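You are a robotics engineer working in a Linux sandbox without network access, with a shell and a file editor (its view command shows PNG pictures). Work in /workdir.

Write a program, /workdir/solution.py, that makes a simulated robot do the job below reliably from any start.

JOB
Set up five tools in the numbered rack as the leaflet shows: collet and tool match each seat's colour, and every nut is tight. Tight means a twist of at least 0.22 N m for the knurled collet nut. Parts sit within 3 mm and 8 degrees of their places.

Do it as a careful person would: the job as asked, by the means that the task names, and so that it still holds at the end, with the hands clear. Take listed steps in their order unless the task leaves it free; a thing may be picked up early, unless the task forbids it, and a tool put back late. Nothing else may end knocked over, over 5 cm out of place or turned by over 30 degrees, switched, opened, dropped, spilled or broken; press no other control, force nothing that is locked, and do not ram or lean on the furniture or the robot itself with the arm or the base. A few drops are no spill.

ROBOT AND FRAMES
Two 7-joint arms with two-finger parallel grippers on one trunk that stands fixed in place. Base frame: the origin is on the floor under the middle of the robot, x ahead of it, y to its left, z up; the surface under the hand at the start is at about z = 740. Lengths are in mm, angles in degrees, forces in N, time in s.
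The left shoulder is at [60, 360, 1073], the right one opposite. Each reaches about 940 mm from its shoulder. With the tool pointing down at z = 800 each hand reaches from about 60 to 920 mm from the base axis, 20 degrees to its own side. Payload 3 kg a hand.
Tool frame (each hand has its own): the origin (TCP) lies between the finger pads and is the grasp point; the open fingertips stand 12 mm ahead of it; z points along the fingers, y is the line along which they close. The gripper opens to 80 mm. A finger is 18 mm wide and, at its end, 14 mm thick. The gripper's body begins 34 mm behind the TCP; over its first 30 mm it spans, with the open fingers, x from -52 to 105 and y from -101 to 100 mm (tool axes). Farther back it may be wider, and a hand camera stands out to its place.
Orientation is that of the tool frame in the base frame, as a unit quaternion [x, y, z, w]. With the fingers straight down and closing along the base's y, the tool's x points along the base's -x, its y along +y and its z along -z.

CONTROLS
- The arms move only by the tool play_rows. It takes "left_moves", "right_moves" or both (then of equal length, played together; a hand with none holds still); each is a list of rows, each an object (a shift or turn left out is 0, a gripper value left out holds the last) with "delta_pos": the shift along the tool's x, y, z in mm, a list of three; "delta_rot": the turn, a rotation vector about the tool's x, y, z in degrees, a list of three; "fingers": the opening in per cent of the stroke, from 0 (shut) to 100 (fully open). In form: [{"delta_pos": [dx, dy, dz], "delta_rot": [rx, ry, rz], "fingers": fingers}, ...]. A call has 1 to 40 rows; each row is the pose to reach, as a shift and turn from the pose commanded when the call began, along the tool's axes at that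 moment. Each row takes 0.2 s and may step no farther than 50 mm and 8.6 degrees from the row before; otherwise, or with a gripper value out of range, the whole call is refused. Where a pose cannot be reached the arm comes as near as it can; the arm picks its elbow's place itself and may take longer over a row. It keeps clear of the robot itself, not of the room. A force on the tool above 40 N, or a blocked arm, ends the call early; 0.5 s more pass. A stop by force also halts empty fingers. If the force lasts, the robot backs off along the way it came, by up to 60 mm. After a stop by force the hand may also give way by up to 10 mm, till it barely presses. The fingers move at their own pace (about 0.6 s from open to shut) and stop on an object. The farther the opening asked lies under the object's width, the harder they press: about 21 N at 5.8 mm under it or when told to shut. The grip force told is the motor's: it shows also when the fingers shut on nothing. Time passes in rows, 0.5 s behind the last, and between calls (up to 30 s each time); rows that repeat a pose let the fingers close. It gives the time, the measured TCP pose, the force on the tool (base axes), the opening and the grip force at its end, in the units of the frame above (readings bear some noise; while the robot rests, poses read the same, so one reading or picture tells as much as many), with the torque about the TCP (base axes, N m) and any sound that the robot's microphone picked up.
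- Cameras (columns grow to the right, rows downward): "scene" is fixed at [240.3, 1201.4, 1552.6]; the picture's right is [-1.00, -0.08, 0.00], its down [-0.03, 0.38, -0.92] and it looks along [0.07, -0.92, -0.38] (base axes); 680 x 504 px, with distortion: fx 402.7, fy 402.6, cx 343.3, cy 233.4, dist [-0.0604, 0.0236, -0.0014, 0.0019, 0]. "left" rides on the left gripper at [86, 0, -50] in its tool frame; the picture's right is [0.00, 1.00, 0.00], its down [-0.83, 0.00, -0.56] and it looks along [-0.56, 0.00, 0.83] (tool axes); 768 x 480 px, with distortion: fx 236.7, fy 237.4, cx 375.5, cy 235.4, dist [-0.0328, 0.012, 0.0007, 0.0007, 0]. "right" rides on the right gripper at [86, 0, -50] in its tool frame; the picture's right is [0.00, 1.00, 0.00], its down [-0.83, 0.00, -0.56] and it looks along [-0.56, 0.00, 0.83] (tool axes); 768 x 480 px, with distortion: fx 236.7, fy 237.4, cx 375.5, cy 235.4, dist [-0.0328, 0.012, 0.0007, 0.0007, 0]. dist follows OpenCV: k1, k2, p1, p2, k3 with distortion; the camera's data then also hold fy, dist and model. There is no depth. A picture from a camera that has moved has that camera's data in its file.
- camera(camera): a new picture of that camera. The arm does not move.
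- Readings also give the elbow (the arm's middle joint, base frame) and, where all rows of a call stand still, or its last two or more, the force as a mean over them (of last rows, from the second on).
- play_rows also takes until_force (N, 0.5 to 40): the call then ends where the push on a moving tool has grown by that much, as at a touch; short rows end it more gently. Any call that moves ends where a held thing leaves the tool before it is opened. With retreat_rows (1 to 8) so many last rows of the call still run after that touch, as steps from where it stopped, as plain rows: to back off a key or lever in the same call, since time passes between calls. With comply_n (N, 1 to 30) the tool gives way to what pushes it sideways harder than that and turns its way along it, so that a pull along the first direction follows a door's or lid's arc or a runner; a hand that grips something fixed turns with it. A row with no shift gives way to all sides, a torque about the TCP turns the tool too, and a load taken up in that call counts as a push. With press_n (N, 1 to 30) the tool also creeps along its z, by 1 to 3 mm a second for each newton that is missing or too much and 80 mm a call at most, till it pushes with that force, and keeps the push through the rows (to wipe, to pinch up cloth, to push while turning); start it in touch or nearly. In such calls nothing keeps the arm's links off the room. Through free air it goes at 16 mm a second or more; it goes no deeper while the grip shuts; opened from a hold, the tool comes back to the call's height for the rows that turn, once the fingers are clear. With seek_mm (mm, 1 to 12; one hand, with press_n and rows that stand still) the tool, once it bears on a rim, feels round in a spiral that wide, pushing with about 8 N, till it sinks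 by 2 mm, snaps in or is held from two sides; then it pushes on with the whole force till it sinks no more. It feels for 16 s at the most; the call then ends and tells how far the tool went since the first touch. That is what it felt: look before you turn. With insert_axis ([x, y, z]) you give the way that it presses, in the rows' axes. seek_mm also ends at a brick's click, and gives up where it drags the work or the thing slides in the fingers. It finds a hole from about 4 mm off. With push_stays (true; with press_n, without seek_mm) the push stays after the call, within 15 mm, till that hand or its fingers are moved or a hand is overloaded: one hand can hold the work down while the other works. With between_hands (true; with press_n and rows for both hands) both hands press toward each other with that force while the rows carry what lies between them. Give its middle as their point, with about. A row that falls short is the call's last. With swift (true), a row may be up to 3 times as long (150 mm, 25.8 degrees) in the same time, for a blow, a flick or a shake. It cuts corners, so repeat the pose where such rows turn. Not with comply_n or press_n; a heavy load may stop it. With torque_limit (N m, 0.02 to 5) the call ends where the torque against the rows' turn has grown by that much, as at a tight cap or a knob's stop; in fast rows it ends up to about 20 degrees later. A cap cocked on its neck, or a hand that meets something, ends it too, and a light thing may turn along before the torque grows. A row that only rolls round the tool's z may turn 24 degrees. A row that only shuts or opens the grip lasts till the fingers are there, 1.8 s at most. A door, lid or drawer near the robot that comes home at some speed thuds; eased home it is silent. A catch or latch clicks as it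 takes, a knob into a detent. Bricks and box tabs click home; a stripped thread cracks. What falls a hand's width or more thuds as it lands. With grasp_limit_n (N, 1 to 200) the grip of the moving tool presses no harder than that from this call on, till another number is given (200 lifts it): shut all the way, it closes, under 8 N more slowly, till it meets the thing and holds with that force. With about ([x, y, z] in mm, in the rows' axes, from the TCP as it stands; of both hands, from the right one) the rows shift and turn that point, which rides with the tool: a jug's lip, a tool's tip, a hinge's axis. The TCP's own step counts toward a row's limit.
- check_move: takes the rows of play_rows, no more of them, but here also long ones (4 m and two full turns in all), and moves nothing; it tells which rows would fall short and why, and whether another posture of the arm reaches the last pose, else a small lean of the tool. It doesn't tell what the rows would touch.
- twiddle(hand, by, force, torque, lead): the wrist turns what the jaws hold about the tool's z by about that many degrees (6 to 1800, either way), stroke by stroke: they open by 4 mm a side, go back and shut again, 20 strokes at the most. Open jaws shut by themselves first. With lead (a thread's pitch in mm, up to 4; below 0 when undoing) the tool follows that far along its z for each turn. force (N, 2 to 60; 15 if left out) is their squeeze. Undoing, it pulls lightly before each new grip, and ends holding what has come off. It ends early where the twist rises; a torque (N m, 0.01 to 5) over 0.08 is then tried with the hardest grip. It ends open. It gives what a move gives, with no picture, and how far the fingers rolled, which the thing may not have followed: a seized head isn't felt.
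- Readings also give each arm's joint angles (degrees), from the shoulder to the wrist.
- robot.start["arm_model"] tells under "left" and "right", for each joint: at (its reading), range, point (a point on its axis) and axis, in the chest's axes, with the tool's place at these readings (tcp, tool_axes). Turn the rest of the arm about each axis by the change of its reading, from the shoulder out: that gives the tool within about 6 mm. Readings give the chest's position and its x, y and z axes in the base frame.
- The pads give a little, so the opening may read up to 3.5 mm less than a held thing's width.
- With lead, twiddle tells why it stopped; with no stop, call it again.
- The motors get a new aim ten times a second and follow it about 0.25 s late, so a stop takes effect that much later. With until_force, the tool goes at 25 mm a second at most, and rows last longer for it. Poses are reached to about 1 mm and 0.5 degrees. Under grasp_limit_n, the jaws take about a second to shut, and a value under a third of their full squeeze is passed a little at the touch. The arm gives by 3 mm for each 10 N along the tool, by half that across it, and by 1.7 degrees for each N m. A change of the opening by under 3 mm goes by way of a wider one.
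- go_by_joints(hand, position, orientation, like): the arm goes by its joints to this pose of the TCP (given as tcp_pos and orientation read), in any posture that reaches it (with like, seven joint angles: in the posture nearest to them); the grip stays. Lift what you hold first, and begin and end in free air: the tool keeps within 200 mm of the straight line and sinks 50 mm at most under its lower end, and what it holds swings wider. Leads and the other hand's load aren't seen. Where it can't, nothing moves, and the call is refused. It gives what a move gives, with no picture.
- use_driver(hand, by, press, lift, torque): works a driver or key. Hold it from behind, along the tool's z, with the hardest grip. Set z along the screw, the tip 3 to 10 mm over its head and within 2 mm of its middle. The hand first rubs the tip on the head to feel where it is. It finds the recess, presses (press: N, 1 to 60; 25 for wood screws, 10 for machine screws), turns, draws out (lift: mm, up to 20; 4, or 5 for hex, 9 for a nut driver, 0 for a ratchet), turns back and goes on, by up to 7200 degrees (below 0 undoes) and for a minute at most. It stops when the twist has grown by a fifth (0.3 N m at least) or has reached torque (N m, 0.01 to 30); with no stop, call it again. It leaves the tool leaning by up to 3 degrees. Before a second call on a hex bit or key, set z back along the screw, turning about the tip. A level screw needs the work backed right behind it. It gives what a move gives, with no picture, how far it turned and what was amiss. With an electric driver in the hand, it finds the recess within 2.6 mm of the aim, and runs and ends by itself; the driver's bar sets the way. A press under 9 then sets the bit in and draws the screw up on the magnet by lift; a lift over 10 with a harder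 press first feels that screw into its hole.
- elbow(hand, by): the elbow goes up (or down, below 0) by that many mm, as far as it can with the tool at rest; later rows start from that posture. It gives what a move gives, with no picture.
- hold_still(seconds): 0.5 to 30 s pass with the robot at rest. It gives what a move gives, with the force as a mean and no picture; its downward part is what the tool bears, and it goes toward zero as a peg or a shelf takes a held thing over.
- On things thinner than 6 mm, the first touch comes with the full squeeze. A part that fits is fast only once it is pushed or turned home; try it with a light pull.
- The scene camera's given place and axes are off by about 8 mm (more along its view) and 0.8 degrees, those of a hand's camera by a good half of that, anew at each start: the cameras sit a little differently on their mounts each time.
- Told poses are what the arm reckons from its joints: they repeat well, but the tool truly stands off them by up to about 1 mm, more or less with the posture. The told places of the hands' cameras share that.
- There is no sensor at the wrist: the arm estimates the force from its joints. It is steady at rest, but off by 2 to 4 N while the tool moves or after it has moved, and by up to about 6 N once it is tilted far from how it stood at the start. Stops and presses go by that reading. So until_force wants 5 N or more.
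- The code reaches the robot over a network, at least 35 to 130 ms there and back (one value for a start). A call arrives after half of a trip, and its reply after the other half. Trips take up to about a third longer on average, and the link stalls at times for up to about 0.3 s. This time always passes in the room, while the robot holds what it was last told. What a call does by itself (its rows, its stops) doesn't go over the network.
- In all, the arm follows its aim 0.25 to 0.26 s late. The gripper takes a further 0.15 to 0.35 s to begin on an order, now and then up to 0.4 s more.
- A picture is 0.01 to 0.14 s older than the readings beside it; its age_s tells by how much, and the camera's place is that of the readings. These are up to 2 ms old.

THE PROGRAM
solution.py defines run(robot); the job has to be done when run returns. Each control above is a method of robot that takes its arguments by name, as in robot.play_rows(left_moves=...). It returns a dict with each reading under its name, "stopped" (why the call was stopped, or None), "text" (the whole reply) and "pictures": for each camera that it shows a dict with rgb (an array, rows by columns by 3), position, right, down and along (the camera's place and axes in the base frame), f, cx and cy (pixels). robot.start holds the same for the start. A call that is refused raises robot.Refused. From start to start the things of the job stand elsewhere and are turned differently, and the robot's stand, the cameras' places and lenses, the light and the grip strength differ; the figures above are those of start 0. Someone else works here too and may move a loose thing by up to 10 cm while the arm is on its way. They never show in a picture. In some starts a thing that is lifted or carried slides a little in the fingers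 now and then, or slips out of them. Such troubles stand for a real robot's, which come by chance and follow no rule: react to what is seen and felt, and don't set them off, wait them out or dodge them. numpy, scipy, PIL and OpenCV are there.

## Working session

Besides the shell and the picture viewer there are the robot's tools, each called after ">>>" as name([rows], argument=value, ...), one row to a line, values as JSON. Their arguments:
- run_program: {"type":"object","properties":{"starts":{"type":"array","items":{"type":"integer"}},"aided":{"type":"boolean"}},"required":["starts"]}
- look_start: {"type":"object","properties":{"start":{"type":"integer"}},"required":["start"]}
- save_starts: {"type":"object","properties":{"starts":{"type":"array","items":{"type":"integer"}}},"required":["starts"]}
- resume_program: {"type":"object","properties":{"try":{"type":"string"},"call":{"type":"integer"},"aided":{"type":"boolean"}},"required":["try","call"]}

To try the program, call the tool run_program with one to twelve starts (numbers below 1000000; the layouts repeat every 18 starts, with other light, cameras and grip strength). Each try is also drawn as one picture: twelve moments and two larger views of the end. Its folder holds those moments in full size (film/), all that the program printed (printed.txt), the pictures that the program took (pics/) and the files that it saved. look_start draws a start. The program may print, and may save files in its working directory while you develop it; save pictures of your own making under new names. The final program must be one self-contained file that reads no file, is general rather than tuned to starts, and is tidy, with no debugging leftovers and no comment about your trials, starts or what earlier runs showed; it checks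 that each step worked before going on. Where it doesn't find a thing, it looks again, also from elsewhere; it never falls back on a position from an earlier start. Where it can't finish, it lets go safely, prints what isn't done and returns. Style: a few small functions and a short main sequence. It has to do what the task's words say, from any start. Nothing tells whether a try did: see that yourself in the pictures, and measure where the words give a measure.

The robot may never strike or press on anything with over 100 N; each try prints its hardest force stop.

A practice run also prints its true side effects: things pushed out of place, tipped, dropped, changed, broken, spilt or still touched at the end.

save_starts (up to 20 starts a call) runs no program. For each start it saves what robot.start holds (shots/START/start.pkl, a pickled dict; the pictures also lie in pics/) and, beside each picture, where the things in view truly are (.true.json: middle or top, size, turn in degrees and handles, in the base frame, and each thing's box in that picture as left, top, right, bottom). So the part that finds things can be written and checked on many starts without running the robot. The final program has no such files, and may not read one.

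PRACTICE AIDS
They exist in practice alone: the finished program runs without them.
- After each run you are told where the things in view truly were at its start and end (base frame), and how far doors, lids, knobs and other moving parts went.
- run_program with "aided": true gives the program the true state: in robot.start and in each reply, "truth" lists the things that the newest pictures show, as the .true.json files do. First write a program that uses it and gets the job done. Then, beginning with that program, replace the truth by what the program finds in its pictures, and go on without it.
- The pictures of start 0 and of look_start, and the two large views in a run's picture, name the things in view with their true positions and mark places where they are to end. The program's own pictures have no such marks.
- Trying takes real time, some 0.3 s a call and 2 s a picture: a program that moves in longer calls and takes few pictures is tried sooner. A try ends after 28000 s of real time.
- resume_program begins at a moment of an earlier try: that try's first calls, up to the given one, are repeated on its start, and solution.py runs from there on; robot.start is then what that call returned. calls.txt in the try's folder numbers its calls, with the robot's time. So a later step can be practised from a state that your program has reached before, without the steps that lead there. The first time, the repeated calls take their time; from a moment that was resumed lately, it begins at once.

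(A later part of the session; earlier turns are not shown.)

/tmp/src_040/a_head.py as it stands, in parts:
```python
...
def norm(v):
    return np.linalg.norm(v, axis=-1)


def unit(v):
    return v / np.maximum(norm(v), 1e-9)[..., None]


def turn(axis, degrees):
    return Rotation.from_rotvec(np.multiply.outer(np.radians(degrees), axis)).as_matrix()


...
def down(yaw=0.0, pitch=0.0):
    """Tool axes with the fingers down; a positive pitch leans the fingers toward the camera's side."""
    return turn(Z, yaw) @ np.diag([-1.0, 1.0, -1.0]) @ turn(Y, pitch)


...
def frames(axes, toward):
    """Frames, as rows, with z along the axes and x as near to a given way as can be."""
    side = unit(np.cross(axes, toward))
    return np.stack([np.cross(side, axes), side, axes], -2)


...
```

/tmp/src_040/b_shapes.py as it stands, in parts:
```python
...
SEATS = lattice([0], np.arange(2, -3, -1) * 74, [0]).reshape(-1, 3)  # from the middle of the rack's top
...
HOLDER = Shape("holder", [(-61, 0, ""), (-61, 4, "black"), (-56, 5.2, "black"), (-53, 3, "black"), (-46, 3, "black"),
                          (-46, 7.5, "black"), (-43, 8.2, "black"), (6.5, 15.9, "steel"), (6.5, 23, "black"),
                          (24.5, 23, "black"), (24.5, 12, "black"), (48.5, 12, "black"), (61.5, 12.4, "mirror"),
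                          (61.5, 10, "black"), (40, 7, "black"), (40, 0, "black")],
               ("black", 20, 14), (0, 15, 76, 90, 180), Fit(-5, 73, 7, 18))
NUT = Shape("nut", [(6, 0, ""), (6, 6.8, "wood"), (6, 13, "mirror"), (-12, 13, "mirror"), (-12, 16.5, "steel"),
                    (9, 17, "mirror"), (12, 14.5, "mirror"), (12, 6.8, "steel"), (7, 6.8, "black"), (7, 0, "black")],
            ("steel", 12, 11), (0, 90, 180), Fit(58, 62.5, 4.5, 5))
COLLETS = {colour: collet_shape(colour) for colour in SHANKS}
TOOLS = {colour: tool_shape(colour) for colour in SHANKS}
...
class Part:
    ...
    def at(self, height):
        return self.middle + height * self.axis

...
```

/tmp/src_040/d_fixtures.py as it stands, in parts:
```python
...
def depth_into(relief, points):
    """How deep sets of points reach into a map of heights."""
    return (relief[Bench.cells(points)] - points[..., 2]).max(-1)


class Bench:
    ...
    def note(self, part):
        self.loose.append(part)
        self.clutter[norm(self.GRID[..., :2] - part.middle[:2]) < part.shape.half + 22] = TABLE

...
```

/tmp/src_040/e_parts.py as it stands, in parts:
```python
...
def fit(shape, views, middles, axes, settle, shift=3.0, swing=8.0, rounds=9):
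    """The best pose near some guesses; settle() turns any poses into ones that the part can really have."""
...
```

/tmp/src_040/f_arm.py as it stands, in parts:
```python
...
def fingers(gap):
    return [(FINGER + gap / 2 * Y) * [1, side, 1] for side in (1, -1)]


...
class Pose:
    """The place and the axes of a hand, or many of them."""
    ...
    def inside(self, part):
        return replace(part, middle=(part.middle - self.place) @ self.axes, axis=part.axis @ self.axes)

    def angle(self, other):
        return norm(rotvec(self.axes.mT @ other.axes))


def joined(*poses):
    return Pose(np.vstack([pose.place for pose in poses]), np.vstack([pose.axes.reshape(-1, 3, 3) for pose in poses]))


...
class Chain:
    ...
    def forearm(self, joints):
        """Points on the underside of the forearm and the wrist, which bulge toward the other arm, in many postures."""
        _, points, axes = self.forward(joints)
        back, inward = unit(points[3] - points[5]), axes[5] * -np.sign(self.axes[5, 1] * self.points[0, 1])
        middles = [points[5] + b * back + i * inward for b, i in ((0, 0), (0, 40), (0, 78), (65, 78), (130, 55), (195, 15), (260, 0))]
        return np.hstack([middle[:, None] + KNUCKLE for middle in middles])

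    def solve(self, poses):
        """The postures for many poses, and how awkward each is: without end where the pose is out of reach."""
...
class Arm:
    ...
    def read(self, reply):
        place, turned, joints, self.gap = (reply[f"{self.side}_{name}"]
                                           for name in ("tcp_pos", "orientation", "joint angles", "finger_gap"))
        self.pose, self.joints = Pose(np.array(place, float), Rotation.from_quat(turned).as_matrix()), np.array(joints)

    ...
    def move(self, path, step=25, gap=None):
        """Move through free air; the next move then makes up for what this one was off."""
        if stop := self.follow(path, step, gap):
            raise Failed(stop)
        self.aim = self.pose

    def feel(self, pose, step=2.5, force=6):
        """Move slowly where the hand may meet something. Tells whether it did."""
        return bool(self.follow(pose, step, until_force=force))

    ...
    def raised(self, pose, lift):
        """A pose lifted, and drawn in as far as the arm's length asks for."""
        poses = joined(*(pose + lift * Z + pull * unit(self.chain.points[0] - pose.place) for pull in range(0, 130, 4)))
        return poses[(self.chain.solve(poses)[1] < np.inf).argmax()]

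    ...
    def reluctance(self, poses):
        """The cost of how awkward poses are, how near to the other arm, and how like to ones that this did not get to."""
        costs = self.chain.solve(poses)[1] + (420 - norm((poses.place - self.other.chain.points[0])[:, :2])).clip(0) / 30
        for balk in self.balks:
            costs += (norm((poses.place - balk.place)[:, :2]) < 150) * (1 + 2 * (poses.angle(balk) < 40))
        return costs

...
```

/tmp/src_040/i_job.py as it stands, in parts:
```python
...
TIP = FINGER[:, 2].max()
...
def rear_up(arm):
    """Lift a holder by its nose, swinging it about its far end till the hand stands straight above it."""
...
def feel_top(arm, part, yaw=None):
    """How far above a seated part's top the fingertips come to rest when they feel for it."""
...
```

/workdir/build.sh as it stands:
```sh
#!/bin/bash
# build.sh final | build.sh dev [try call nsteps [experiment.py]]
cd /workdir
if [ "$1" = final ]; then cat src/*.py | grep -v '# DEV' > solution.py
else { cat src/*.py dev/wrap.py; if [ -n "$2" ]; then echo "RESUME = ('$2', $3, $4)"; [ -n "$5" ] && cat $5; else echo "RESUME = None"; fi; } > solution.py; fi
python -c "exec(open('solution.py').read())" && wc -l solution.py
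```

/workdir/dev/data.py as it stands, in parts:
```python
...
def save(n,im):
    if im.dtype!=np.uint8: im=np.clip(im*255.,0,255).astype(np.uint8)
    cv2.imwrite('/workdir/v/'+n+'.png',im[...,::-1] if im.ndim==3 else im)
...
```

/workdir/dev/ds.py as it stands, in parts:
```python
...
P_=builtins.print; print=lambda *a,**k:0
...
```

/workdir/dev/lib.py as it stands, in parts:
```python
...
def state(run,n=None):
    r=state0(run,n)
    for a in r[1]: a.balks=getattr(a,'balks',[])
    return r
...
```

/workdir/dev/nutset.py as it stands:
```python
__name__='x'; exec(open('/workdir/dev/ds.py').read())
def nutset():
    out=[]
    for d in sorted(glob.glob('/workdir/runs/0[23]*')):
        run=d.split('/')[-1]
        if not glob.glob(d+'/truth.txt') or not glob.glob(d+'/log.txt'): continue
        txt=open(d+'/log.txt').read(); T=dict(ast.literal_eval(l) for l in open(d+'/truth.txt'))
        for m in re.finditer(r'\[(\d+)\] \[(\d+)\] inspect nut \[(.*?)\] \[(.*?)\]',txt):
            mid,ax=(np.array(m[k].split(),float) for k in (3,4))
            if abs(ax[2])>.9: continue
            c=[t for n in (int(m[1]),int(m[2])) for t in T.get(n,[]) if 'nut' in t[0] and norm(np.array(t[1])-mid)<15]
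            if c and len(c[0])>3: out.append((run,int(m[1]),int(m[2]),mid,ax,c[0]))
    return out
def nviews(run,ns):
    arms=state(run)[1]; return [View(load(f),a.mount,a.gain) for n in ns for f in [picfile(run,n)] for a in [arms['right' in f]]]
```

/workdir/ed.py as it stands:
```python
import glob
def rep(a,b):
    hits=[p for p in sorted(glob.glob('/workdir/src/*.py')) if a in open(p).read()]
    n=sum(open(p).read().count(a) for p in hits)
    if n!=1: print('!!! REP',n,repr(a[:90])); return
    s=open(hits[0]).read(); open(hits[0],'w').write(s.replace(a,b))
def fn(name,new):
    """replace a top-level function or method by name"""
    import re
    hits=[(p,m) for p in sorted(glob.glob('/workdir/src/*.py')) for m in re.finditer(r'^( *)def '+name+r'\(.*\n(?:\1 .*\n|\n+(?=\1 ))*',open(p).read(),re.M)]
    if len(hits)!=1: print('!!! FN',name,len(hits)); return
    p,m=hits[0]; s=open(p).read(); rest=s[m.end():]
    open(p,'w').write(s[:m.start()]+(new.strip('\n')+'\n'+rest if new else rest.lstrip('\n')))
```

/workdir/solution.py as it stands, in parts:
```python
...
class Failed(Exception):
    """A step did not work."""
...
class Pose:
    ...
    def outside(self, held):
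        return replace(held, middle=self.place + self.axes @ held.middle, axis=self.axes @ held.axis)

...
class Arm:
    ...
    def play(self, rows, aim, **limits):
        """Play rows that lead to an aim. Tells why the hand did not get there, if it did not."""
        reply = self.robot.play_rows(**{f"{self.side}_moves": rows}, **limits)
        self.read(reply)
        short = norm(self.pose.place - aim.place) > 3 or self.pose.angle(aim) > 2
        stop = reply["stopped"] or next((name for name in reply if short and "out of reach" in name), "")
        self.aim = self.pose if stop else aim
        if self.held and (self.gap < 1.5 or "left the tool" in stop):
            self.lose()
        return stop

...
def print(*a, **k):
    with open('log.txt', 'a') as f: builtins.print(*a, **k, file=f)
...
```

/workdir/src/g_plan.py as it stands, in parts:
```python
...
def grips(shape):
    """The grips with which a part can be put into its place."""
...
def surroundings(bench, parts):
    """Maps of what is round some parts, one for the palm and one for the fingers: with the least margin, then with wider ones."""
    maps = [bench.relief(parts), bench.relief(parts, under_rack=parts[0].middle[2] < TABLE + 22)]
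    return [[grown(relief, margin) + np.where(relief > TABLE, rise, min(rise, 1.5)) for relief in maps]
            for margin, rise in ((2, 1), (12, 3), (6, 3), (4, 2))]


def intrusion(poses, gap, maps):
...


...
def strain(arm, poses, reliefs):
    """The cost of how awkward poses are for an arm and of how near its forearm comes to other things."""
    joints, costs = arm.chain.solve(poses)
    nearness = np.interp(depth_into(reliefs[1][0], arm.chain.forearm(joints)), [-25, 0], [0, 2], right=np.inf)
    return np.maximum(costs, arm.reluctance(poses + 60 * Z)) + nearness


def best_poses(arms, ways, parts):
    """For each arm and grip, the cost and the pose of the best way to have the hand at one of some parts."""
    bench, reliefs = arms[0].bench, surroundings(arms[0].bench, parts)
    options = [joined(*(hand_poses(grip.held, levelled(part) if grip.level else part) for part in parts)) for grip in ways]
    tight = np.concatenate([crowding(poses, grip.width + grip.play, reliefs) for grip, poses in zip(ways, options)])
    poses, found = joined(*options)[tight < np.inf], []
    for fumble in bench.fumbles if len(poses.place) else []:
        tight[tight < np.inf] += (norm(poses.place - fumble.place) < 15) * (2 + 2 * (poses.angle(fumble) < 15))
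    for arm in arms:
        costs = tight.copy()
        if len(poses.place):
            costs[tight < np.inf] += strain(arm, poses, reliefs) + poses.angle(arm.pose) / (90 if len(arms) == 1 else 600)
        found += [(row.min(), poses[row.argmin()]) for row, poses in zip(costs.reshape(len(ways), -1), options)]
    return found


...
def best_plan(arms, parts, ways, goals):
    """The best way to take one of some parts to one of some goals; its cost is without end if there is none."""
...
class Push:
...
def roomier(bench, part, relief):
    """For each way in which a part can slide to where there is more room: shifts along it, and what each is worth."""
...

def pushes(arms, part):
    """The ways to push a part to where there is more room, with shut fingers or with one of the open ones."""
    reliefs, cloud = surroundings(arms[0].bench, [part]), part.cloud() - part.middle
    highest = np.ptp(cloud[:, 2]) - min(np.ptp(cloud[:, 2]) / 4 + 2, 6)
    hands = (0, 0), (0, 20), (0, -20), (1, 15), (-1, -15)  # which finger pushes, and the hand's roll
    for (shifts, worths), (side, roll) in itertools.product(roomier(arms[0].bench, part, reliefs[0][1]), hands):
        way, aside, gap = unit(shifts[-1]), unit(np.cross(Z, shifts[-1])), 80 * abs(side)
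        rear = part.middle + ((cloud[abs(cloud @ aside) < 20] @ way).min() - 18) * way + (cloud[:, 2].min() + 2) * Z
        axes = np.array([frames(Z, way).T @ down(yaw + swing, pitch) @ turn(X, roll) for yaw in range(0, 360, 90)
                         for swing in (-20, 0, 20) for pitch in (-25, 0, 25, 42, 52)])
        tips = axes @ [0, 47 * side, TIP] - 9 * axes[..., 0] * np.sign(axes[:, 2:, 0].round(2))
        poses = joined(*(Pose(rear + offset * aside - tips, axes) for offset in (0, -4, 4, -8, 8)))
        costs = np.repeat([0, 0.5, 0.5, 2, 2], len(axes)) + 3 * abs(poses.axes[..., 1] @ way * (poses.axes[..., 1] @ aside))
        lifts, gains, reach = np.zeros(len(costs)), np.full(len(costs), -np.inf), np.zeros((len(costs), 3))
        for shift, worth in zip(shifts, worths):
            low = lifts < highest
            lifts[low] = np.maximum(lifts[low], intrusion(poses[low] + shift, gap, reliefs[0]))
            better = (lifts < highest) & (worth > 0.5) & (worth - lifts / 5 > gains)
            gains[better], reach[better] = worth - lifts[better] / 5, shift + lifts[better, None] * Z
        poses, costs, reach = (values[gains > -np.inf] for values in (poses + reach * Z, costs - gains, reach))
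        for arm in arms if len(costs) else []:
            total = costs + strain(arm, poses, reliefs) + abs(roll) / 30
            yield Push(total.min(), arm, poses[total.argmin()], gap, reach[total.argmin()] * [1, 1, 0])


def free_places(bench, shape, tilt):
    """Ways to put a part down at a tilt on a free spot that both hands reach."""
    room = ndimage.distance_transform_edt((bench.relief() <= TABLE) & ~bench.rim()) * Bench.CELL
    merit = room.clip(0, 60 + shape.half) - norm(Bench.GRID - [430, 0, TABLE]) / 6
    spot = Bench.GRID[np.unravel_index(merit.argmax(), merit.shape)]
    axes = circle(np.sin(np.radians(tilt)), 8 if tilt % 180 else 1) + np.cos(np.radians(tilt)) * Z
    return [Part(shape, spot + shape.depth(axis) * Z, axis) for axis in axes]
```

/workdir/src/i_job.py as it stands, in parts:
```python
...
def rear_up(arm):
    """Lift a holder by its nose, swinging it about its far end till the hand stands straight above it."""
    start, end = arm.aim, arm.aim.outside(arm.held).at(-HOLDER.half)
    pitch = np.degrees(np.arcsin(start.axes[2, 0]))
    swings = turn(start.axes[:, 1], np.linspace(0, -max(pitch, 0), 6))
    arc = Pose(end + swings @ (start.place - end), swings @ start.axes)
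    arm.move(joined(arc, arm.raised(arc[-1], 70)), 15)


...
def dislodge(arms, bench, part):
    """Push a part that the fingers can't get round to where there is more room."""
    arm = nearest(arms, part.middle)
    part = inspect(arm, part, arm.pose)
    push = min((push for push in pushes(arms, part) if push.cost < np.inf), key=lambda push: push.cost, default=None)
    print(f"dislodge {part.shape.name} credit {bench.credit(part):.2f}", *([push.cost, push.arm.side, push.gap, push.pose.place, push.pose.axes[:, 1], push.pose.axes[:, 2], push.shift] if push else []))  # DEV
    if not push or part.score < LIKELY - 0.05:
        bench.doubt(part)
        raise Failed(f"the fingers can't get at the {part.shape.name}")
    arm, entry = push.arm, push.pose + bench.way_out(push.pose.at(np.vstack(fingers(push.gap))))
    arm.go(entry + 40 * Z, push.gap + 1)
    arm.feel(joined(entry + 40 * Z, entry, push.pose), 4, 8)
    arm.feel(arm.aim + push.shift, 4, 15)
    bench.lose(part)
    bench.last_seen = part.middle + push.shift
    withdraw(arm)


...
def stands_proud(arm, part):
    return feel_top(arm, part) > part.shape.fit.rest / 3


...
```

```bash
cd /workdir; cat > /tmp/e5.py <<'E'
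from ed import *
fn('pushes','''
def pushes(arms, part):
    """The ways to push a part to where there is more room, or else to drag it by its top, with both fingers or with one."""
    reliefs, cloud = surroundings(arms[0].bench, [part]), part.cloud() - part.middle
    bottom, top = cloud[:, 2].min(), cloud[:, 2].max()
    hands = (0, 0), (0, 20), (0, -20), (1, 15), (-1, -15)  # which finger pushes, and the hand's roll
    for (shifts, worths), (side, roll) in itertools.product(roomier(arms[0].bench, part, reliefs[0][1]), hands):
        way, aside, gap = unit(shifts[-1]), unit(np.cross(Z, shifts[-1])), 80 * abs(side)
        rear = ((cloud[abs(cloud @ aside) < 20] @ way).min() - 18) * way + (bottom + 2) * Z
        spots = [rear + offset * aside for offset in (0, -4, 4, -8, 8)] + [(top - 1.5) * Z]
        axes = np.array([frames(Z, way).T @ down(yaw + swing, pitch) @ turn(X, roll) for yaw in range(0, 360, 90)
                         for swing in (-20, 0, 20) for pitch in (-25, 0, 25, 42, 52)])
        tips = axes @ [0, 47 * side, TIP] - 9 * axes[..., 0] * np.sign(axes[:, 2:, 0].round(2))
        tips[:, 2] = (axes[:, 2] @ np.vstack(fingers(gap)).T).min(1)
        poses = joined(*(Pose(part.middle + spot - tips, axes) for spot in spots))
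        costs = np.repeat([0, 0.5, 0.5, 2, 2, 8], len(axes)) + 3 * abs(poses.axes[..., 1] @ way * (poses.axes[..., 1] @ aside))
        leeway = np.repeat(5 * [max(0.75 * (top - bottom) - 2, top - bottom - 6)] + [0.3], len(axes))
        gains, reach = best_strokes(poses, gap, leeway, zip(shifts, worths), reliefs[0])
        poses, costs, reach = (values[gains > -np.inf] for values in (poses + reach * Z, costs - gains, reach))
        for arm in arms if len(costs) else []:
            total = costs + strain(arm, poses, reliefs) + abs(roll) / 30
            yield Push(total.min(), arm, poses[total.argmin()], gap, reach[total.argmin()] * [1, 1, 0])


def best_strokes(poses, gap, leeway, stages, maps):
    """What a stroke from each pose gains at best, and its shift, with the lift within a leeway that keeps the hand clear."""
    lifts, gains, reach = np.zeros(len(leeway)), np.full(len(leeway), -np.inf), np.zeros((len(leeway), 3))
    for shift, worth in stages:
        low = lifts < leeway
        lifts[low] = np.maximum(lifts[low], intrusion(poses[low] + shift, gap, maps))
        better = (lifts < leeway) & (worth - lifts / 5 > gains) & (worth > 0.5 and norm(shift) > 10)
        gains[better], reach[better] = worth - lifts[better] / 5, shift + lifts[better, None] * Z
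    return gains, reach
''')
rep('''    nearness = np.interp(depth_into(reliefs[1][0], arm.chain.forearm(joints)), [-25, 0], [0, 2], right=np.inf)
    return np.maximum(costs, arm.reluctance(poses + 60 * Z)) + nearness
''','''    nearness = np.interp(depth_into(reliefs[1][0], arm.chain.forearm(joints)), [-25, 0], [0, 2], right=np.inf)
    repeats = sum((norm(poses.place - fumble.place) < 15) * (2 + 2 * (poses.angle(fumble) < 15)) for fumble in arm.bench.fumbles)
    return np.maximum(costs, arm.reluctance(poses + 60 * Z)) + nearness + repeats
''')
rep('''"""The cost of how awkward poses are for an arm and of how near its forearm comes to other things."""''',
'''"""The cost of how awkward poses are for an arm, how near its forearm comes to things, and how often the like has failed."""''')
rep('''    for fumble in bench.fumbles if len(poses.place) else []:
        tight[tight < np.inf] += (norm(poses.place - fumble.place) < 15) * (2 + 2 * (poses.angle(fumble) < 15))
''','')
rep('''    arm.feel(arm.aim + push.shift, 4, 15)
''','''    arm.feel(arm.aim + push.shift, 4, 15)
    bench.fumbles.append(push.pose)
''')
rep("    return feel_top(arm, part) > part.shape.fit.rest / 3","    return feel_top(arm, part) > 2.3")
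rep("    arm.move(joined(arc, arm.raised(arc[-1], 70)), 15)","    arm.move(joined(*(arm.raised(pose, 0) for pose in arc[1:]), arm.raised(arc[-1], 70)), 15)")
E
PYTHONPATH=. python /tmp/e5.py; cat > /tmp/a.py <<'E'
exec(open('/workdir/dev/nutset.py').read())
C=[('040_start109',837,NUT,[671,127.7,757],[.67,-.74,0]),('040_start108',668,NUT,[720,350,752.],[0,0,-1.]),('040_start106',678,NUT,[542,364,757.],[-.11,.99,0]),('040_start110',420,TOOLS['red'],[634,-197,744.],[.04,1,0]),('040_start111',321,COLLETS['white'],[642,-106,749.3],[-.83,.54,.12])]
for run,n,sh,m,a in C:
    _,arms,bench,_=state(run,n)
    p=Part(sh,np.array(m),unit(np.array(a)),.6); bench.note(p); t=time.time()
    L=sorted(pushes(arms,p),key=lambda q:q.cost); P_(run,len(L),time.time()-t,*[f'\n  {q.cost:.1f} {q.gap} {q.shift} {q.pose.place} {q.pose.axes[:,1]} {q.pose.axes[:,2]}' for q in L][:3])
_,arms,bench,_=state('040_start109',54); arm=arms[0]
p=Part(HOLDER,np.array([901.71,267.27,760.52]),unit(np.array([-0.39,0.89,0.26])))
bench.loose=[q for q in bench.loose if norm(q.middle-p.middle)>20]+[p]
plan=best_plan([arm],[p],grips(HOLDER),[Part(HOLDER,bench.rack.at(SEATS)[4]+2*Z,Z)]); arm.aim=plan.pose; arm.held=plan.pose.inside(p); arm.move=lambda path,s:P_(plan.pose.place,path.place,path.axes[:,:,2],sep='\n'); rear_up(arm)
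E
python /tmp/a.py
```

```text
040_start109 78 2.9986133575439453 
  1.3 0 [ 59.75 -50.14   0.  ] [649.52 145.72 777.13] [ 0.72 -0.6  -0.34] [-0.26  0.22 -0.94] 
  1.4 0 [ 59.75 -50.14   0.  ] [646.38 148.36 779.  ] [ 0.77 -0.64  0.  ] [ 0.  0. -1.] 
  1.5 0 [ 57.85 -68.94   0.  ] [651.32 151.15 779.  ] [ 0.64 -0.77  0.  ] [ 0.  0. -1.]
040_start108 62 2.644022226333618 
  3.6 0 [ 68.94 -57.85   0.  ] [723.14 347.36 778.56] [-0.72  0.6   0.34] [-0.26  0.22 -0.94] 
  3.6 0 [ 68.94 -57.85   0.  ] [723.14 347.36 778.56] [ 0.72 -0.6  -0.34] [-0.26  0.22 -0.94] 
  3.7 0 [ 54.   -93.53   0.  ] [719.12 344.75 780.86] [-0.34  0.89  0.31] [-0.51  0.1  -0.85]
040_start106 48 2.7204649448394775 
  -0.1 0 [-112.27   19.8     0.  ] [542.   364.   784.47] [ 0.98 -0.17  0.  ] [ 0.  0. -1.] 
  0.7 0 [-114.    0.    0.] [537.9  364.   788.54] [-0.94  0.   -0.34] [ 0.34 -0.   -0.94] 
  0.7 0 [-114.    0.    0.] [537.9  364.   788.54] [ 0.94 -0.    0.34] [ 0.34 -0.   -0.94]
040_start110 88 3.8515403270721436 
  -1.3 0 [  6.25 -35.45   0.  ] [ 635.18 -144.93  759.99] [-0.27  0.93  0.25] [-0.72 -0.02 -0.7 ] 
  -0.5 80 [ 59.09 -10.42   0.  ] [ 650.41 -156.95  771.49] [0.34 0.92 0.19] [-0.59  0.37 -0.72] 
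  -0.4 0 [ 41.57 -24.     0.  ] [ 637.39 -198.96  760.95] [0.5  0.87 0.  ] [-0.68  0.39 -0.62]
040_start111 162 5.300987958908081 
  -2.5 80 [  23.96 -135.9     0.  ] [630.38 -29.25 777.51] [ 0.06 -0.97 -0.23] [-0.45  0.18 -0.88] 
  -2.4 0 [  49.25 -135.32    0.  ] [627.89 -77.16 771.95] [ 0.19 -0.93 -0.31] [-0.49  0.19 -0.85] 
  -2.0 0 [  23.96 -135.9     0.  ] [633.24 -75.86 770.11] [ 0.02 -0.95 -0.31] [-0.45  0.27 -0.85]
[884.26 307.09 772.15]
[[887.81 298.99 794.6 ]
 [893.29 286.49 814.48]
 [892.77 271.02 832.98]
 [874.36 255.41 852.  ]
 [918.13 229.79 849.51]
 [918.13 229.79 919.51]]
[[ 0.32 -0.72 -0.62]
 [ 0.25 -0.58 -0.78]
 [ 0.18 -0.4  -0.9 ]
 [ 0.09 -0.21 -0.97]
 [ 0.    0.   -1.  ]
 [ 0.    0.   -1.  ]]
```

```bash
cd /workdir; cat >> /tmp/a.py <<'E'
def mv(path,s):
    pose=path[-2]
    for pull in (0,20,40,60,90,128): P_(pull,arm.chain.solve(joined(pose+pull*unit(arm.chain.points[0]-pose.place))))
    P_(arm.chain.solve(path),arm.chain.low,arm.chain.high)
arm.move=mv; rear_up(arm)
E
sed -i 's/for run,n,sh,m,a in C:/for run,n,sh,m,a in []:/' /tmp/a.py; python /tmp/a.py | tail -13
```

```text
 [ 0.    0.   -1.  ]]
0 (array([[  8.66,  85.02,   0.17,  12.  ,  -0.17,  79.67, 122.32]]), array([inf]))
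20 (array([[  8.67,  84.57,   0.09,  12.  ,  -0.08,  80.99, 122.32]]), array([inf]))
40 (array([[  8.67,  84.11,   0.01,  12.  ,   0.  ,  82.3 , 122.31]]), array([inf]))
60 (array([[  8.67,  75.5 ,   0.01,  26.77,  -0.  ,  77.46, 122.31]]), array([inf]))
90 (array([[  8.65,  57.8 ,   0.05,  57.93,  -0.04,  64.25, 122.33]]), array([inf]))
128 (array([[  8.63,  47.39,   0.07,  75.25,  -0.06,  57.35, 122.34]]), array([inf]))
(array([[ -9.65,  74.03,  13.4 ,  50.4 ,  49.86,  51.08,  75.  ],
       [ -5.12,  72.2 ,   9.79,  47.67,  35.47,  51.18,  89.89],
       [ -0.38,  72.79,   5.86,  40.97,  21.55,  57.  , 104.1 ],
       [  3.98,  68.32,   2.66,  43.7 ,  10.13,  62.09, 114.18],
       [  8.66,  85.02,   0.17,  12.  ,  -0.17,  79.67, 122.32],
       [  8.61,  63.46,   0.14,  42.14,  -0.12,  70.46, 122.36]]), array([0.64, 0.6 , 0.82, 0.77,  inf,  inf])) [-164.  -99. -164.    6. -164.  -33. -209.] [164.  99. 164. 174. 164. 179. 119.]
```

```bash
cd /workdir; cat > /tmp/e6.py <<'E'
from ed import *
fn('rear_up','''
def rear_up(arm):
    """Lift a holder by its nose, swinging it about its far end till the hand stands as straight above it as it can."""
    start, end = arm.aim, arm.aim.outside(arm.held).at(-HOLDER.half)
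    pitch = np.degrees(np.arcsin(start.axes[2, 0]))
    swings = turn(start.axes[:, 1], np.linspace(0, -max(pitch, 0), 6)[1:])
    arc = joined(*(arm.raised(Pose(end + swing @ (start.place - end), swing @ start.axes), 0) for swing in swings))
    arc = joined(start, arc[arm.chain.solve(arc)[1] < np.inf])
    arm.move(joined(arc, arm.raised(arc[-1], 70)), 15)
''')
E
PYTHONPATH=. python /tmp/e6.py; python /tmp/a.py | head -14; ./build.sh final; grep -n "DEV\|TRUE\|LEAN\|CHECKPOINT\|print" solution.py; python -m pyflakes solution.py; awk 'length>130' solution.py | wc -l;  awk '{ if (length>m) m=length } END {print m}' solution.py
```

```text
[884.26 307.09 772.15]
[[884.26 307.09 772.15]
 [887.81 298.99 794.6 ]
 [893.29 286.49 814.48]
 [892.77 271.02 832.98]
 [874.36 255.41 852.  ]
 [866.7  256.4  924.08]]
[[ 0.36 -0.83 -0.42]
 [ 0.32 -0.72 -0.62]
 [ 0.25 -0.58 -0.78]
 [ 0.18 -0.4  -0.9 ]
 [ 0.09 -0.21 -0.97]
 [ 0.09 -0.21 -0.97]]
0 (array([[  3.98,  68.32,   2.66,  43.7 ,  10.13,  62.09, 114.18]]), array([0.77]))
1705 solution.py
1651:        print("A nut is as tight as the fingers can turn it, but the twist could not be confirmed.")
1685:            print(f"{colour} seat: {failure}")
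1700:        print("All five tools are set up and their nuts are tight.")
1702:        print(f"Not done: {failure}. Still to fit:", ", ".join(f"{bench.lacks(s)} x {s.name}" for s in SHAPES if bench.lacks(s)))
9
134
python3.13: No module named pyflakes
```

```bash
cd /workdir; cat > /tmp/e7.py <<'E'
from ed import *
rep('''        reply = self.robot.play_rows(**{f"{self.side}_moves": rows}, **limits)
        self.read(reply)
''','''        try:
            reply = self.robot.play_rows(**{f"{self.side}_moves": rows}, **limits)
        except self.robot.Refused as refusal:
            raise Failed(f"a move was refused: {refusal}") from refusal
        self.read(reply)
''')
rep('print("All five tools are set up and their nuts are tight.")','print("All five tools are set up.")')
E
PYTHONPATH=. python /tmp/e7.py; sed -i -e :a -e '/^\n*$/{$d;N;ba' -e '}' src/g_plan.py src/h_look.py; ./build.sh final; python - <<'E'
import ast,re
s=open('/workdir/solution.py').read(); t=ast.parse(s)
print('triple blanks',len(re.findall(r'\n\n\n\n',s)))
names=[n.name for n in ast.walk(t) if isinstance(n,(ast.FunctionDef,ast.ClassDef))]+[x.id for n in t.body if isinstance(n,ast.Assign) for tt in n.targets for x in ast.walk(tt) if isinstance(x,ast.Name)]
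print('unused',[n for n in names if len(re.findall(r'\b'+n+r'\b',s))<2 and not n.startswith('__')])
print(sorted([(n.end_lineno-n.lineno+1,n.name) for n in ast.walk(t) if isinstance(n,ast.FunctionDef)])[-6:])
E
rm -rf /tmp/src_041; cp -r src /tmp/src_041; cp solution.py /tmp/final_041.py
```

```text
1704 solution.py
triple blanks 0
unused ['run']
[(21, 'turn_onto_keys'), (22, 'fetch'), (22, 'go'), (22, 'note_fixtures'), (27, 'survey'), (29, 'sketch')]
```

>>> run_program(starts=[112,113,114,115,116,117])

```text
start 112: the program ran to its end; ended at 1763 s after 813 calls; force stops 0; side effects: none; picture: runs/041_start112/film.png
truly, at the start (base frame, mm): tool holder middle [782.0, 487.0, 760.0], turned 37.0 degrees; red collet middle [364.0, -312.0, 756.0], turned -102.0 degrees; red banded ball mill middle [655.0, -251.0, 781.0], turned -90.0 degrees; tool holder middle [718.0, 202.0, 762.0], turned 155.0 degrees; yellow collet middle [665.0, -73.0, 756.0], turned -164.0 degrees; yellow banded spot drill middle [607.0, -251.0, 781.0], turned -90.0 degrees; tool holder middle [640.0, 464.0, 762.0], turned -174.0 degrees; green collet middle [645.0, -365.0, 756.0], turned 142.0 degrees; green banded chamfer mill middle [703.0, -251.0, 781.0], turned -90.0 degrees; tool holder middle [688.0, 90.0, 762.0], turned 15.0 degrees; blue collet middle [758.0, -332.0, 756.0], turned 19.0 degrees; blue banded twist drill middle [751.0, -251.0, 781.0], turned -90.0 degrees; tool holder middle [395.0, 276.0, 762.0], turned -159.0 degrees; white collet middle [479.0, 17.0, 756.0], turned 94.0 degrees; white banded end mill middle [559.0, -251.0, 781.0], turned -90.0 degrees; knurled collet nut middle [864.0, -206.0, 752.0], turned -165.0 degrees
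truly, at the end (base frame, mm): tool holder middle [580.0, 199.0, 807.0], turned -91.0 degrees; red banded ball mill middle [580.0, 199.0, 883.0], turned -136.0 degrees; tool holder middle [580.0, -24.0, 807.0], turned -90.0 degrees; yellow banded spot drill middle [580.0, 125.0, 883.0], turned -101.0 degrees; tool holder middle [580.0, 51.0, 807.0], turned -91.0 degrees; green banded chamfer mill middle [580.0, 51.0, 883.0], turned -111.0 degrees; tool holder middle [580.0, 125.0, 807.0], turned -91.0 degrees; blue banded twist drill middle [580.0, -24.0, 883.0], turned -89.0 degrees; tool holder middle [580.0, -98.0, 807.0], turned 90.0 degrees; white banded end mill middle [580.0, -98.0, 883.0], turned -82.0 degrees; knurled collet nut middle [580.0, 199.0, 870.0], turned 169.0 degrees; knurled collet nut middle [580.0, -24.0, 870.0], turned 69.0 degrees; knurled collet nut middle [580.0, 125.0, 870.0], turned -109.0 degrees; knurled collet nut middle [580.0, 51.0, 870.0], turned 163.0 degrees; knurled collet nut middle [580.0, -98.0, 870.0], turned 83.0 degrees; pillar middle [555.0, 564.0, 772.0], turned -90.0 degrees
All five tools are set up.

start 113: the program ran to its end; ended at 1639 s after 777 calls; force stops 0; side effects: none; picture: runs/041_start113/film.png
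truly, at the start (base frame, mm): tool holder middle [432.0, 207.0, 760.0], turned -93.0 degrees; red collet middle [812.0, -227.0, 756.0], turned 29.0 degrees; red banded ball mill middle [705.0, -351.0, 781.0], turned -90.0 degrees; tool holder middle [658.0, 383.0, 762.0], turned 28.0 degrees; yellow collet middle [513.0, -449.0, 756.0], turned -95.0 degrees; yellow banded spot drill middle [657.0, -351.0, 781.0], turned -90.0 degrees; tool holder middle [769.0, 116.0, 762.0], turned -129.0 degrees; green collet middle [719.0, -12.0, 756.0], turned -14.0 degrees; green banded chamfer mill middle [753.0, -351.0, 781.0], turned -90.0 degrees; tool holder middle [789.0, -88.0, 762.0], turned -158.0 degrees; blue collet middle [774.0, -180.0, 756.0], turned -10.0 degrees; blue banded twist drill middle [801.0, -351.0, 781.0], turned -90.0 degrees; tool holder middle [858.0, 266.0, 762.0], turned -69.0 degrees; white collet middle [727.0, -164.0, 756.0], turned -43.0 degrees; white banded end mill middle [609.0, -351.0, 781.0], turned -90.0 degrees; knurled collet nut middle [635.0, -429.0, 752.0], turned -116.0 degrees
truly, at the end (base frame, mm): tool holder middle [630.0, -198.0, 807.0], turned -90.0 degrees; red collet middle [630.0, 98.0, 862.0], turned 29.0 degrees; tool holder middle [630.0, -50.0, 807.0], turned 90.0 degrees; yellow banded spot drill middle [630.0, 24.0, 883.0], turned -148.0 degrees; tool holder middle [630.0, -124.0, 807.0], turned -90.0 degrees; green collet middle [630.0, -50.0, 862.0], turned -15.0 degrees; green banded chamfer mill middle [630.0, -50.0, 883.0], turned 142.0 degrees; tool holder middle [630.0, 25.0, 807.0], turned -90.0 degrees; blue collet middle [630.0, -124.0, 862.0], turned -10.0 degrees; blue banded twist drill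 middle [630.0, -124.0, 883.0], turned -83.0 degrees; tool holder middle [630.0, 98.0, 807.0], turned 89.0 degrees; white collet middle [630.0, -198.0, 862.0], turned -42.0 degrees; white banded end mill middle [630.0, -198.0, 883.0], turned -80.0 degrees; knurled collet nut middle [630.0, -124.0, 870.0], turned -135.0 degrees; knurled collet nut middle [630.0, -198.0, 870.0], turned 139.0 degrees; knurled collet nut middle [630.0, 25.0, 870.0], turned -6.0 degrees
All five tools are set up.

start 114: the program ran to its end; ended at 1859 s after 854 calls; force stops 1, the hardest at 40 N; side effects: none; picture: runs/041_start114/film.png
truly, at the start (base frame, mm): tool holder middle [773.0, 189.0, 760.0], turned 104.0 degrees; red collet middle [663.0, -321.0, 756.0], turned -51.0 degrees; red banded ball mill middle [705.0, -201.0, 781.0], turned -90.0 degrees; tool holder middle [743.0, 299.0, 762.0], turned 172.0 degrees; yellow collet middle [555.0, -83.0, 756.0], turned 4.0 degrees; yellow banded spot drill middle [657.0, -201.0, 781.0], turned -90.0 degrees; tool holder middle [545.0, 307.0, 762.0], turned 12.0 degrees; green collet middle [700.0, 10.0, 756.0], turned -41.0 degrees; green banded chamfer mill middle [753.0, -201.0, 781.0], turned -90.0 degrees; tool holder middle [790.0, 106.0, 762.0], turned -143.0 degrees; blue collet middle [542.0, -286.0, 756.0], turned 135.0 degrees; blue banded twist drill middle [801.0, -201.0, 781.0], turned -90.0 degrees; tool holder middle [886.0, 338.0, 761.0], turned -120.0 degrees; white collet middle [577.0, -404.0, 756.0], turned 130.0 degrees; white banded end mill middle [609.0, -201.0, 781.0], turned -90.0 degrees; knurled collet nut middle [376.0, -201.0, 752.0], turned 34.0 degrees
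truly, at the end (base frame, mm): tool holder middle [630.0, -48.0, 807.0], turned -91.0 degrees; red collet middle [630.0, 249.0, 862.0], turned 4.0 degrees; tool holder middle [630.0, 249.0, 807.0], turned -89.0 degrees; yellow banded spot drill middle [630.0, 175.0, 883.0], turned -73.0 degrees; tool holder middle [630.0, 26.0, 807.0], turned -91.0 degrees; green banded chamfer mill middle [630.0, 100.0, 883.0], turned -73.0 degrees; tool holder middle [630.0, 174.0, 807.0], turned -91.0 degrees; blue banded twist drill middle [630.0, 26.0, 883.0], turned -80.0 degrees; tool holder middle [630.0, 100.0, 807.0], turned 90.0 degrees; white banded end mill middle [630.0, -48.0, 883.0], turned -75.0 degrees; knurled collet nut middle [630.0, 100.0, 870.0], turned 5.0 degrees; knurled collet nut middle [630.0, 174.0, 870.0], turned 101.0 degrees; knurled collet nut middle [630.0, -48.0, 870.0], turned 138.0 degrees; knurled collet nut middle [630.0, 26.0, 870.0], turned 146.0 degrees; knurled collet nut middle [630.0, 249.0, 870.0], turned 50.0 degrees; pillar middle [605.0, 614.0, 772.0], turned -90.0 degrees
blue seat: the holder slipped out of the fingers
red seat: the red collet slipped out of the fingers
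yellow seat: the nut slipped out of the fingers
All five tools are set up.

start 115: the program ran to its end; ended at 1865 s after 891 calls; force stops 0; side effects: none; picture: runs/041_start115/film.png
truly, at the start (base frame, mm): tool holder middle [810.0, 465.0, 760.0], turned 115.0 degrees; red collet middle [667.0, 56.0, 756.0], turned -82.0 degrees; red banded ball mill middle [655.0, -201.0, 781.0], turned -90.0 degrees; tool holder middle [381.0, 361.0, 762.0], turned -107.0 degrees; yellow collet middle [894.0, -313.0, 756.0], turned -155.0 degrees; yellow banded spot drill middle [607.0, -201.0, 781.0], turned -90.0 degrees; tool holder middle [480.0, 477.0, 762.0], turned -175.0 degrees; green collet middle [653.0, 124.0, 756.0], turned -164.0 degrees; green banded chamfer mill middle [703.0, -201.0, 781.0], turned -90.0 degrees; tool holder middle [448.0, 170.0, 762.0], turned -126.0 degrees; blue collet middle [712.0, -394.0, 756.0], turned -91.0 degrees; blue banded twist drill middle [751.0, -201.0, 781.0], turned -90.0 degrees; tool holder middle [731.0, 191.0, 762.0], turned -100.0 degrees; white collet middle [746.0, -298.0, 756.0], turned 26.0 degrees; white banded end mill middle [559.0, -201.0, 781.0], turned -90.0 degrees; knurled collet nut middle [731.0, -50.0, 752.0], turned 90.0 degrees
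truly, at the end (base frame, mm): tool holder middle [580.0, 26.0, 807.0], turned 90.0 degrees; tool holder middle [580.0, 100.0, 807.0], turned -90.0 degrees; tool holder middle [580.0, 174.0, 807.0], turned -90.0 degrees; tool holder middle [580.0, -48.0, 807.0], turned -91.0 degrees; blue banded twist drill middle [580.0, 25.0, 883.0], turned -86.0 degrees; tool holder middle [580.0, 248.0, 807.0], turned 89.0 degrees; white banded end mill middle [580.0, -48.0, 883.0], turned -80.0 degrees; knurled collet nut middle [580.0, -48.0, 870.0], turned 38.0 degrees; knurled collet nut middle [580.0, 26.0, 870.0], turned 119.0 degrees; knurled collet nut middle [580.0, 100.0, 870.0], turned 43.0 degrees; knurled collet nut middle [580.0, 248.0, 870.0], turned 13.0 degrees; pillar middle [555.0, 614.0, 772.0], turned -90.0 degrees; pillar middle [555.0, 566.0, 772.0], turned -90.0 degrees; wire guide middle [555.0, 680.0, 761.0], turned -90.0 degrees; wire guide middle [555.0, 740.0, 761.0], turned -90.0 degrees; knurled nut middle [635.0, 595.0, 748.0], turned 90.0 degrees
red seat: the holder is not in its seat
All five tools are set up.

start 116: the program ran to its end; ended at 1781 s after 844 calls; force stops 1, the hardest at 40 N; side effects: none; picture: runs/041_start116/film.png
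truly, at the start (base frame, mm): tool holder middle [681.0, 339.0, 761.0], turned 100.0 degrees; red collet middle [459.0, 182.0, 756.0], turned 97.0 degrees; red banded ball mill middle [655.0, -151.0, 781.0], turned -90.0 degrees; tool holder middle [462.0, 252.0, 760.0], turned 3.0 degrees; yellow collet middle [635.0, -205.0, 756.0], turned -16.0 degrees; yellow banded spot drill middle [607.0, -151.0, 781.0], turned -90.0 degrees; tool holder middle [855.0, 461.0, 762.0], turned -107.0 degrees; green collet middle [696.0, 229.0, 756.0], turned -93.0 degrees; green banded chamfer mill middle [703.0, -151.0, 781.0], turned -90.0 degrees; tool holder middle [455.0, 376.0, 762.0], turned -1.0 degrees; blue collet middle [382.0, -19.0, 756.0], turned 62.0 degrees; blue banded twist drill middle [751.0, -151.0, 781.0], turned -90.0 degrees; tool holder middle [556.0, 557.0, 762.0], turned 10.0 degrees; white collet middle [485.0, 19.0, 756.0], turned -15.0 degrees; white banded end mill middle [559.0, -151.0, 781.0], turned -90.0 degrees; knurled collet nut middle [730.0, -26.0, 752.0], turned -44.0 degrees
truly, at the end (base frame, mm): tool holder middle [580.0, 150.0, 807.0], turned -91.0 degrees; tool holder middle [580.0, 2.0, 807.0], turned 90.0 degrees; tool holder middle [580.0, 77.0, 807.0], turned -90.0 degrees; tool holder middle [580.0, 298.0, 807.0], turned -90.0 degrees; tool holder middle [580.0, 224.0, 807.0], turned -90.0 degrees; white banded end mill middle [580.0, 2.0, 883.0], turned -76.0 degrees; knurled collet nut middle [580.0, 150.0, 870.0], turned -89.0 degrees; knurled collet nut middle [580.0, 298.0, 870.0], turned 9.0 degrees; knurled collet nut middle [580.0, 2.0, 870.0], turned 16.0 degrees; knurled collet nut middle [580.0, 77.0,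 870.0], turned -160.0 degrees; pillar middle [555.0, 616.0, 772.0], turned -90.0 degrees; pillar middle [555.0, 664.0, 772.0], turned -90.0 degrees; wire guide middle [555.0, 730.0, 761.0], turned -90.0 degrees; wire guide middle [555.0, 790.0, 761.0], turned -90.0 degrees
blue seat: the holder slipped out of the fingers
blue seat: the nut is not where it was seen
red seat: the nut slipped out of the fingers
All five tools are set up.

start 117: the program ran to its end; ended at 1709 s after 784 calls; force stops 0; side effects: none; picture: runs/041_start117/film.png
truly, at the start (base frame, mm): tool holder middle [793.0, 495.0, 762.0], turned 63.0 degrees; red collet middle [706.0, -140.0, 756.0], turned -117.0 degrees; red banded ball mill middle [655.0, -251.0, 781.0], turned -90.0 degrees; tool holder middle [463.0, 428.0, 762.0], turned 156.0 degrees; yellow collet middle [483.0, -34.0, 756.0], turned -75.0 degrees; yellow banded spot drill middle [607.0, -251.0, 781.0], turned -90.0 degrees; tool holder middle [670.0, 100.0, 762.0], turned -62.0 degrees; green collet middle [784.0, -253.0, 756.0], turned 94.0 degrees; green banded chamfer mill middle [703.0, -251.0, 781.0], turned -90.0 degrees; tool holder middle [361.0, 260.0, 762.0], turned -77.0 degrees; blue collet middle [357.0, -232.0, 756.0], turned -82.0 degrees; blue banded twist drill middle [751.0, -251.0, 781.0], turned -90.0 degrees; tool holder middle [699.0, 213.0, 762.0], turned 9.0 degrees; white collet middle [725.0, -25.0, 756.0], turned -64.0 degrees; white banded end mill middle [559.0, -251.0, 781.0], turned -90.0 degrees; knurled collet nut middle [725.0, -455.0, 752.0], turned -97.0 degrees
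truly, at the end (base frame, mm): tool holder middle [580.0, 198.0, 807.0], turned -90.0 degrees; red banded ball mill middle [580.0, 199.0, 883.0], turned -135.0 degrees; tool holder middle [580.0, -24.0, 807.0], turned -90.0 degrees; yellow banded spot drill middle [580.0, 124.0, 883.0], turned -91.0 degrees; tool holder middle [580.0, 49.0, 807.0], turned -92.0 degrees; green banded chamfer mill middle [581.0, 49.0, 883.0], turned -89.0 degrees; tool holder middle [580.0, -98.0, 807.0], turned -90.0 degrees; blue banded twist drill middle [581.0, -24.0, 883.0], turned -120.0 degrees; tool holder middle [580.0, 125.0, 807.0], turned 90.0 degrees; white collet middle [580.0, -99.0, 862.0], turned -61.0 degrees; white banded end mill middle [580.0, -99.0, 883.0], turned -136.0 degrees; knurled collet nut middle [580.0, -98.0, 870.0], turned -122.0 degrees; knurled collet nut middle [580.0, 49.0, 870.0], turned -158.0 degrees; knurled collet nut middle [580.0, -24.0, 870.0], turned -7.0 degrees; knurled collet nut middle [580.0, 198.0, 870.0], turned 77.0 degrees; knurled collet nut middle [580.0, 125.0, 870.0], turned -135.0 degrees
blue seat: the fingers did not get hold of the nut
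All five tools are set up.
```

```bash
cd /workdir; ls runs/041_start116 runs/041_start116/film; ls runs/041_start116/pics | tail -4; python -c "
from PIL import Image; import glob
for f in sorted(glob.glob('runs/041_start116/film/*'))[-4:]: print(f, Image.open(f).size)"
```

```text
runs/041_start116:
calls.txt
film
film.png
pics
printed.txt
solution.py

runs/041_start116/film:
00_0s.png
01_43s.png
02_131s.png
03_194s.png
04_276s.png
05_428s.png
06_593s.png
07_912s.png
08_1071s.png
09_1256s.png
10_1553s.png
11_1781s.png
839_left.json
839_left.png
841_left.json
841_left.png
runs/041_start116/film/08_1071s.png (640, 400)
runs/041_start116/film/09_1256s.png (640, 400)
runs/041_start116/film/10_1553s.png (640, 400)
runs/041_start116/film/11_1781s.png (640, 400)
```

View /workdir/runs/041_start116/film.png

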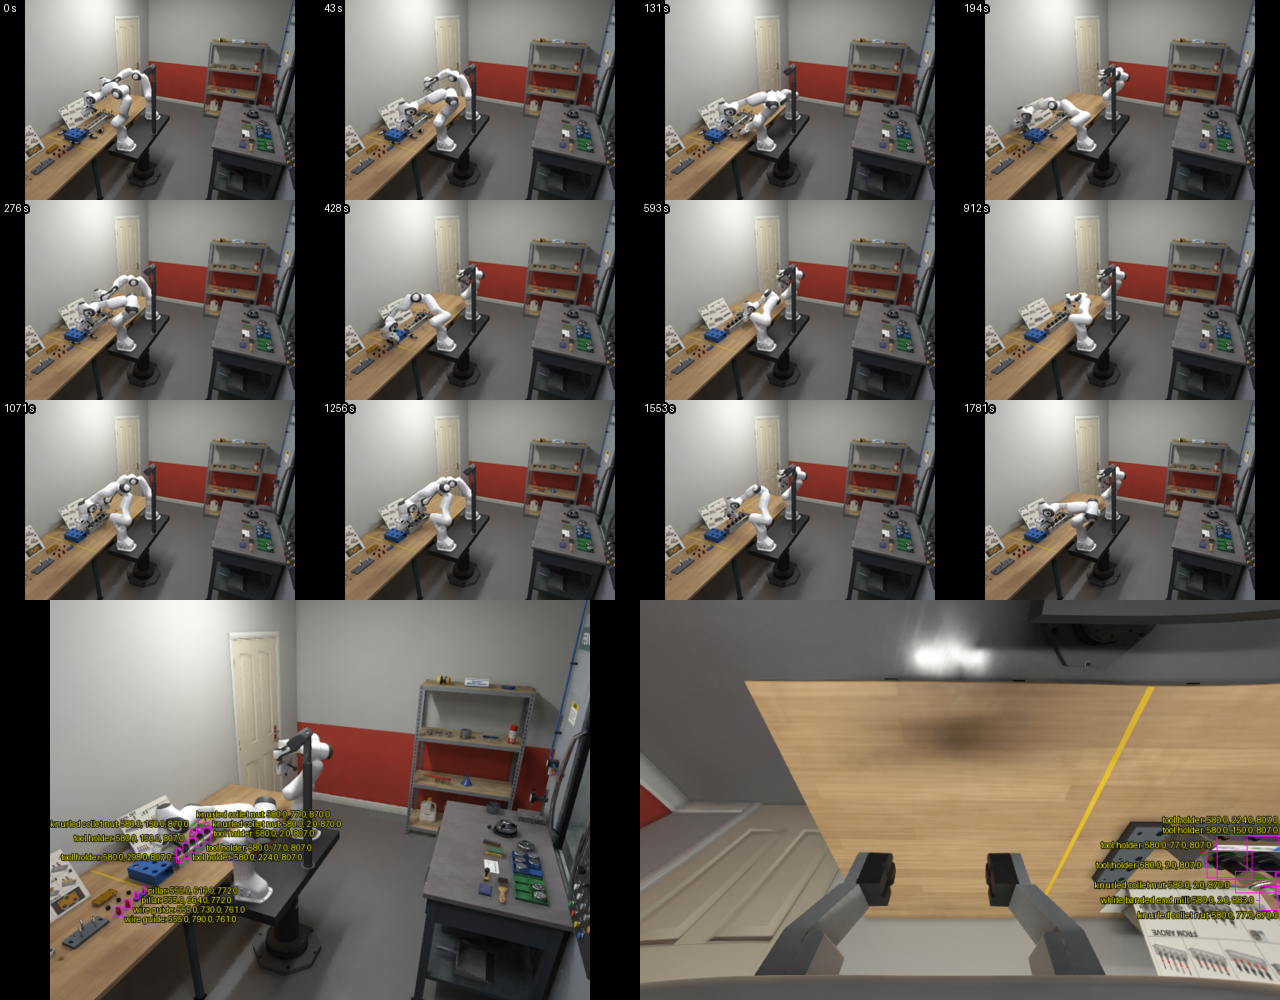

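```bash
cd /workdir; tail -75 runs/041_start116/calls.txt | tr '\n' ';'; echo; cat runs/041_start116/printed.txt; python - <<'E'
from PIL import Image; import glob, numpy as np
ims=[]
for s in range(112,118):
    f=sorted(glob.glob(f'/workdir/runs/041_start{s}/film/*'))[-1]
    ims.append(np.array(Image.open(f).convert('RGB').crop((40,110,360,330)).resize((640,440),Image.LANCZOS)))
Image.fromarray(np.vstack([np.hstack(ims[:3]),np.hstack(ims[3:])])).save('/workdir/v/a.png')
E
```

```text
770 1626.5 s camera;771 1628.2 s play_rows;772 1628.3 s camera;773 1631.5 s play_rows;774 1631.6 s camera;775 1633.3 s play_rows;776 1633.3 s camera;777 1635.6 s play_rows;778 1635.7 s camera;779 1645.6 s play_rows;780 1645.6 s camera;781 1647.2 s play_rows;782 1647.2 s camera;783 1650.2 s play_rows;784 1651.3 s play_rows;785 1653.1 s play_rows;786 1655.0 s play_rows;787 1656.3 s play_rows;788 1657.9 s play_rows;789 1661.8 s play_rows;790 1662.5 s play_rows;791 1666.5 s play_rows;792 1668.0 s play_rows;793 1669.7 s play_rows;794 1672.9 s play_rows;795 1674.5 s play_rows;796 1676.2 s play_rows;797 1677.0 s play_rows;798 1678.1 s play_rows;799 1678.9 s play_rows;800 1680.5 s play_rows;801 1689.3 s play_rows;802 1690.4 s play_rows;803 1693.4 s play_rows;804 1694.1 s play_rows;805 1695.8 s play_rows;806 1703.6 s play_rows;807 1704.8 s play_rows;808 1707.9 s play_rows;809 1708.7 s play_rows;810 1709.8 s play_rows;811 1715.2 s play_rows;812 1716.3 s play_rows;813 1719.4 s play_rows;814 1720.2 s play_rows;815 1722.0 s play_rows;816 1729.0 s play_rows;817 1730.2 s play_rows;818 1733.3 s play_rows;819 1734.0 s play_rows;820 1735.5 s play_rows;821 1737.1 s play_rows;822 1738.5 s play_rows;823 1739.9 s play_rows;824 1740.6 s play_rows;825 1742.3 s play_rows;826 1745.4 s play_rows;827 1747.1 s play_rows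;828 1750.0 s play_rows;829 1750.8 s play_rows;830 1752.4 s play_rows;831 1753.4 s play_rows;832 1754.3 s play_rows;833 1755.0 s play_rows;834 1755.8 s play_rows;835 1757.5 s play_rows;836 1758.5 s play_rows;837 1759.4 s play_rows;838 1763.0 s play_rows;839 1764.7 s play_rows;840 1772.4 s play_rows;841 1773.8 s play_rows;842 1775.3 s play_rows;843 1779.5 s play_rows;844 1780.7 s play_rows;
blue seat: the holder slipped out of the fingers
blue seat: the nut is not where it was seen
red seat: the nut slipped out of the fingers
All five tools are set up.
```

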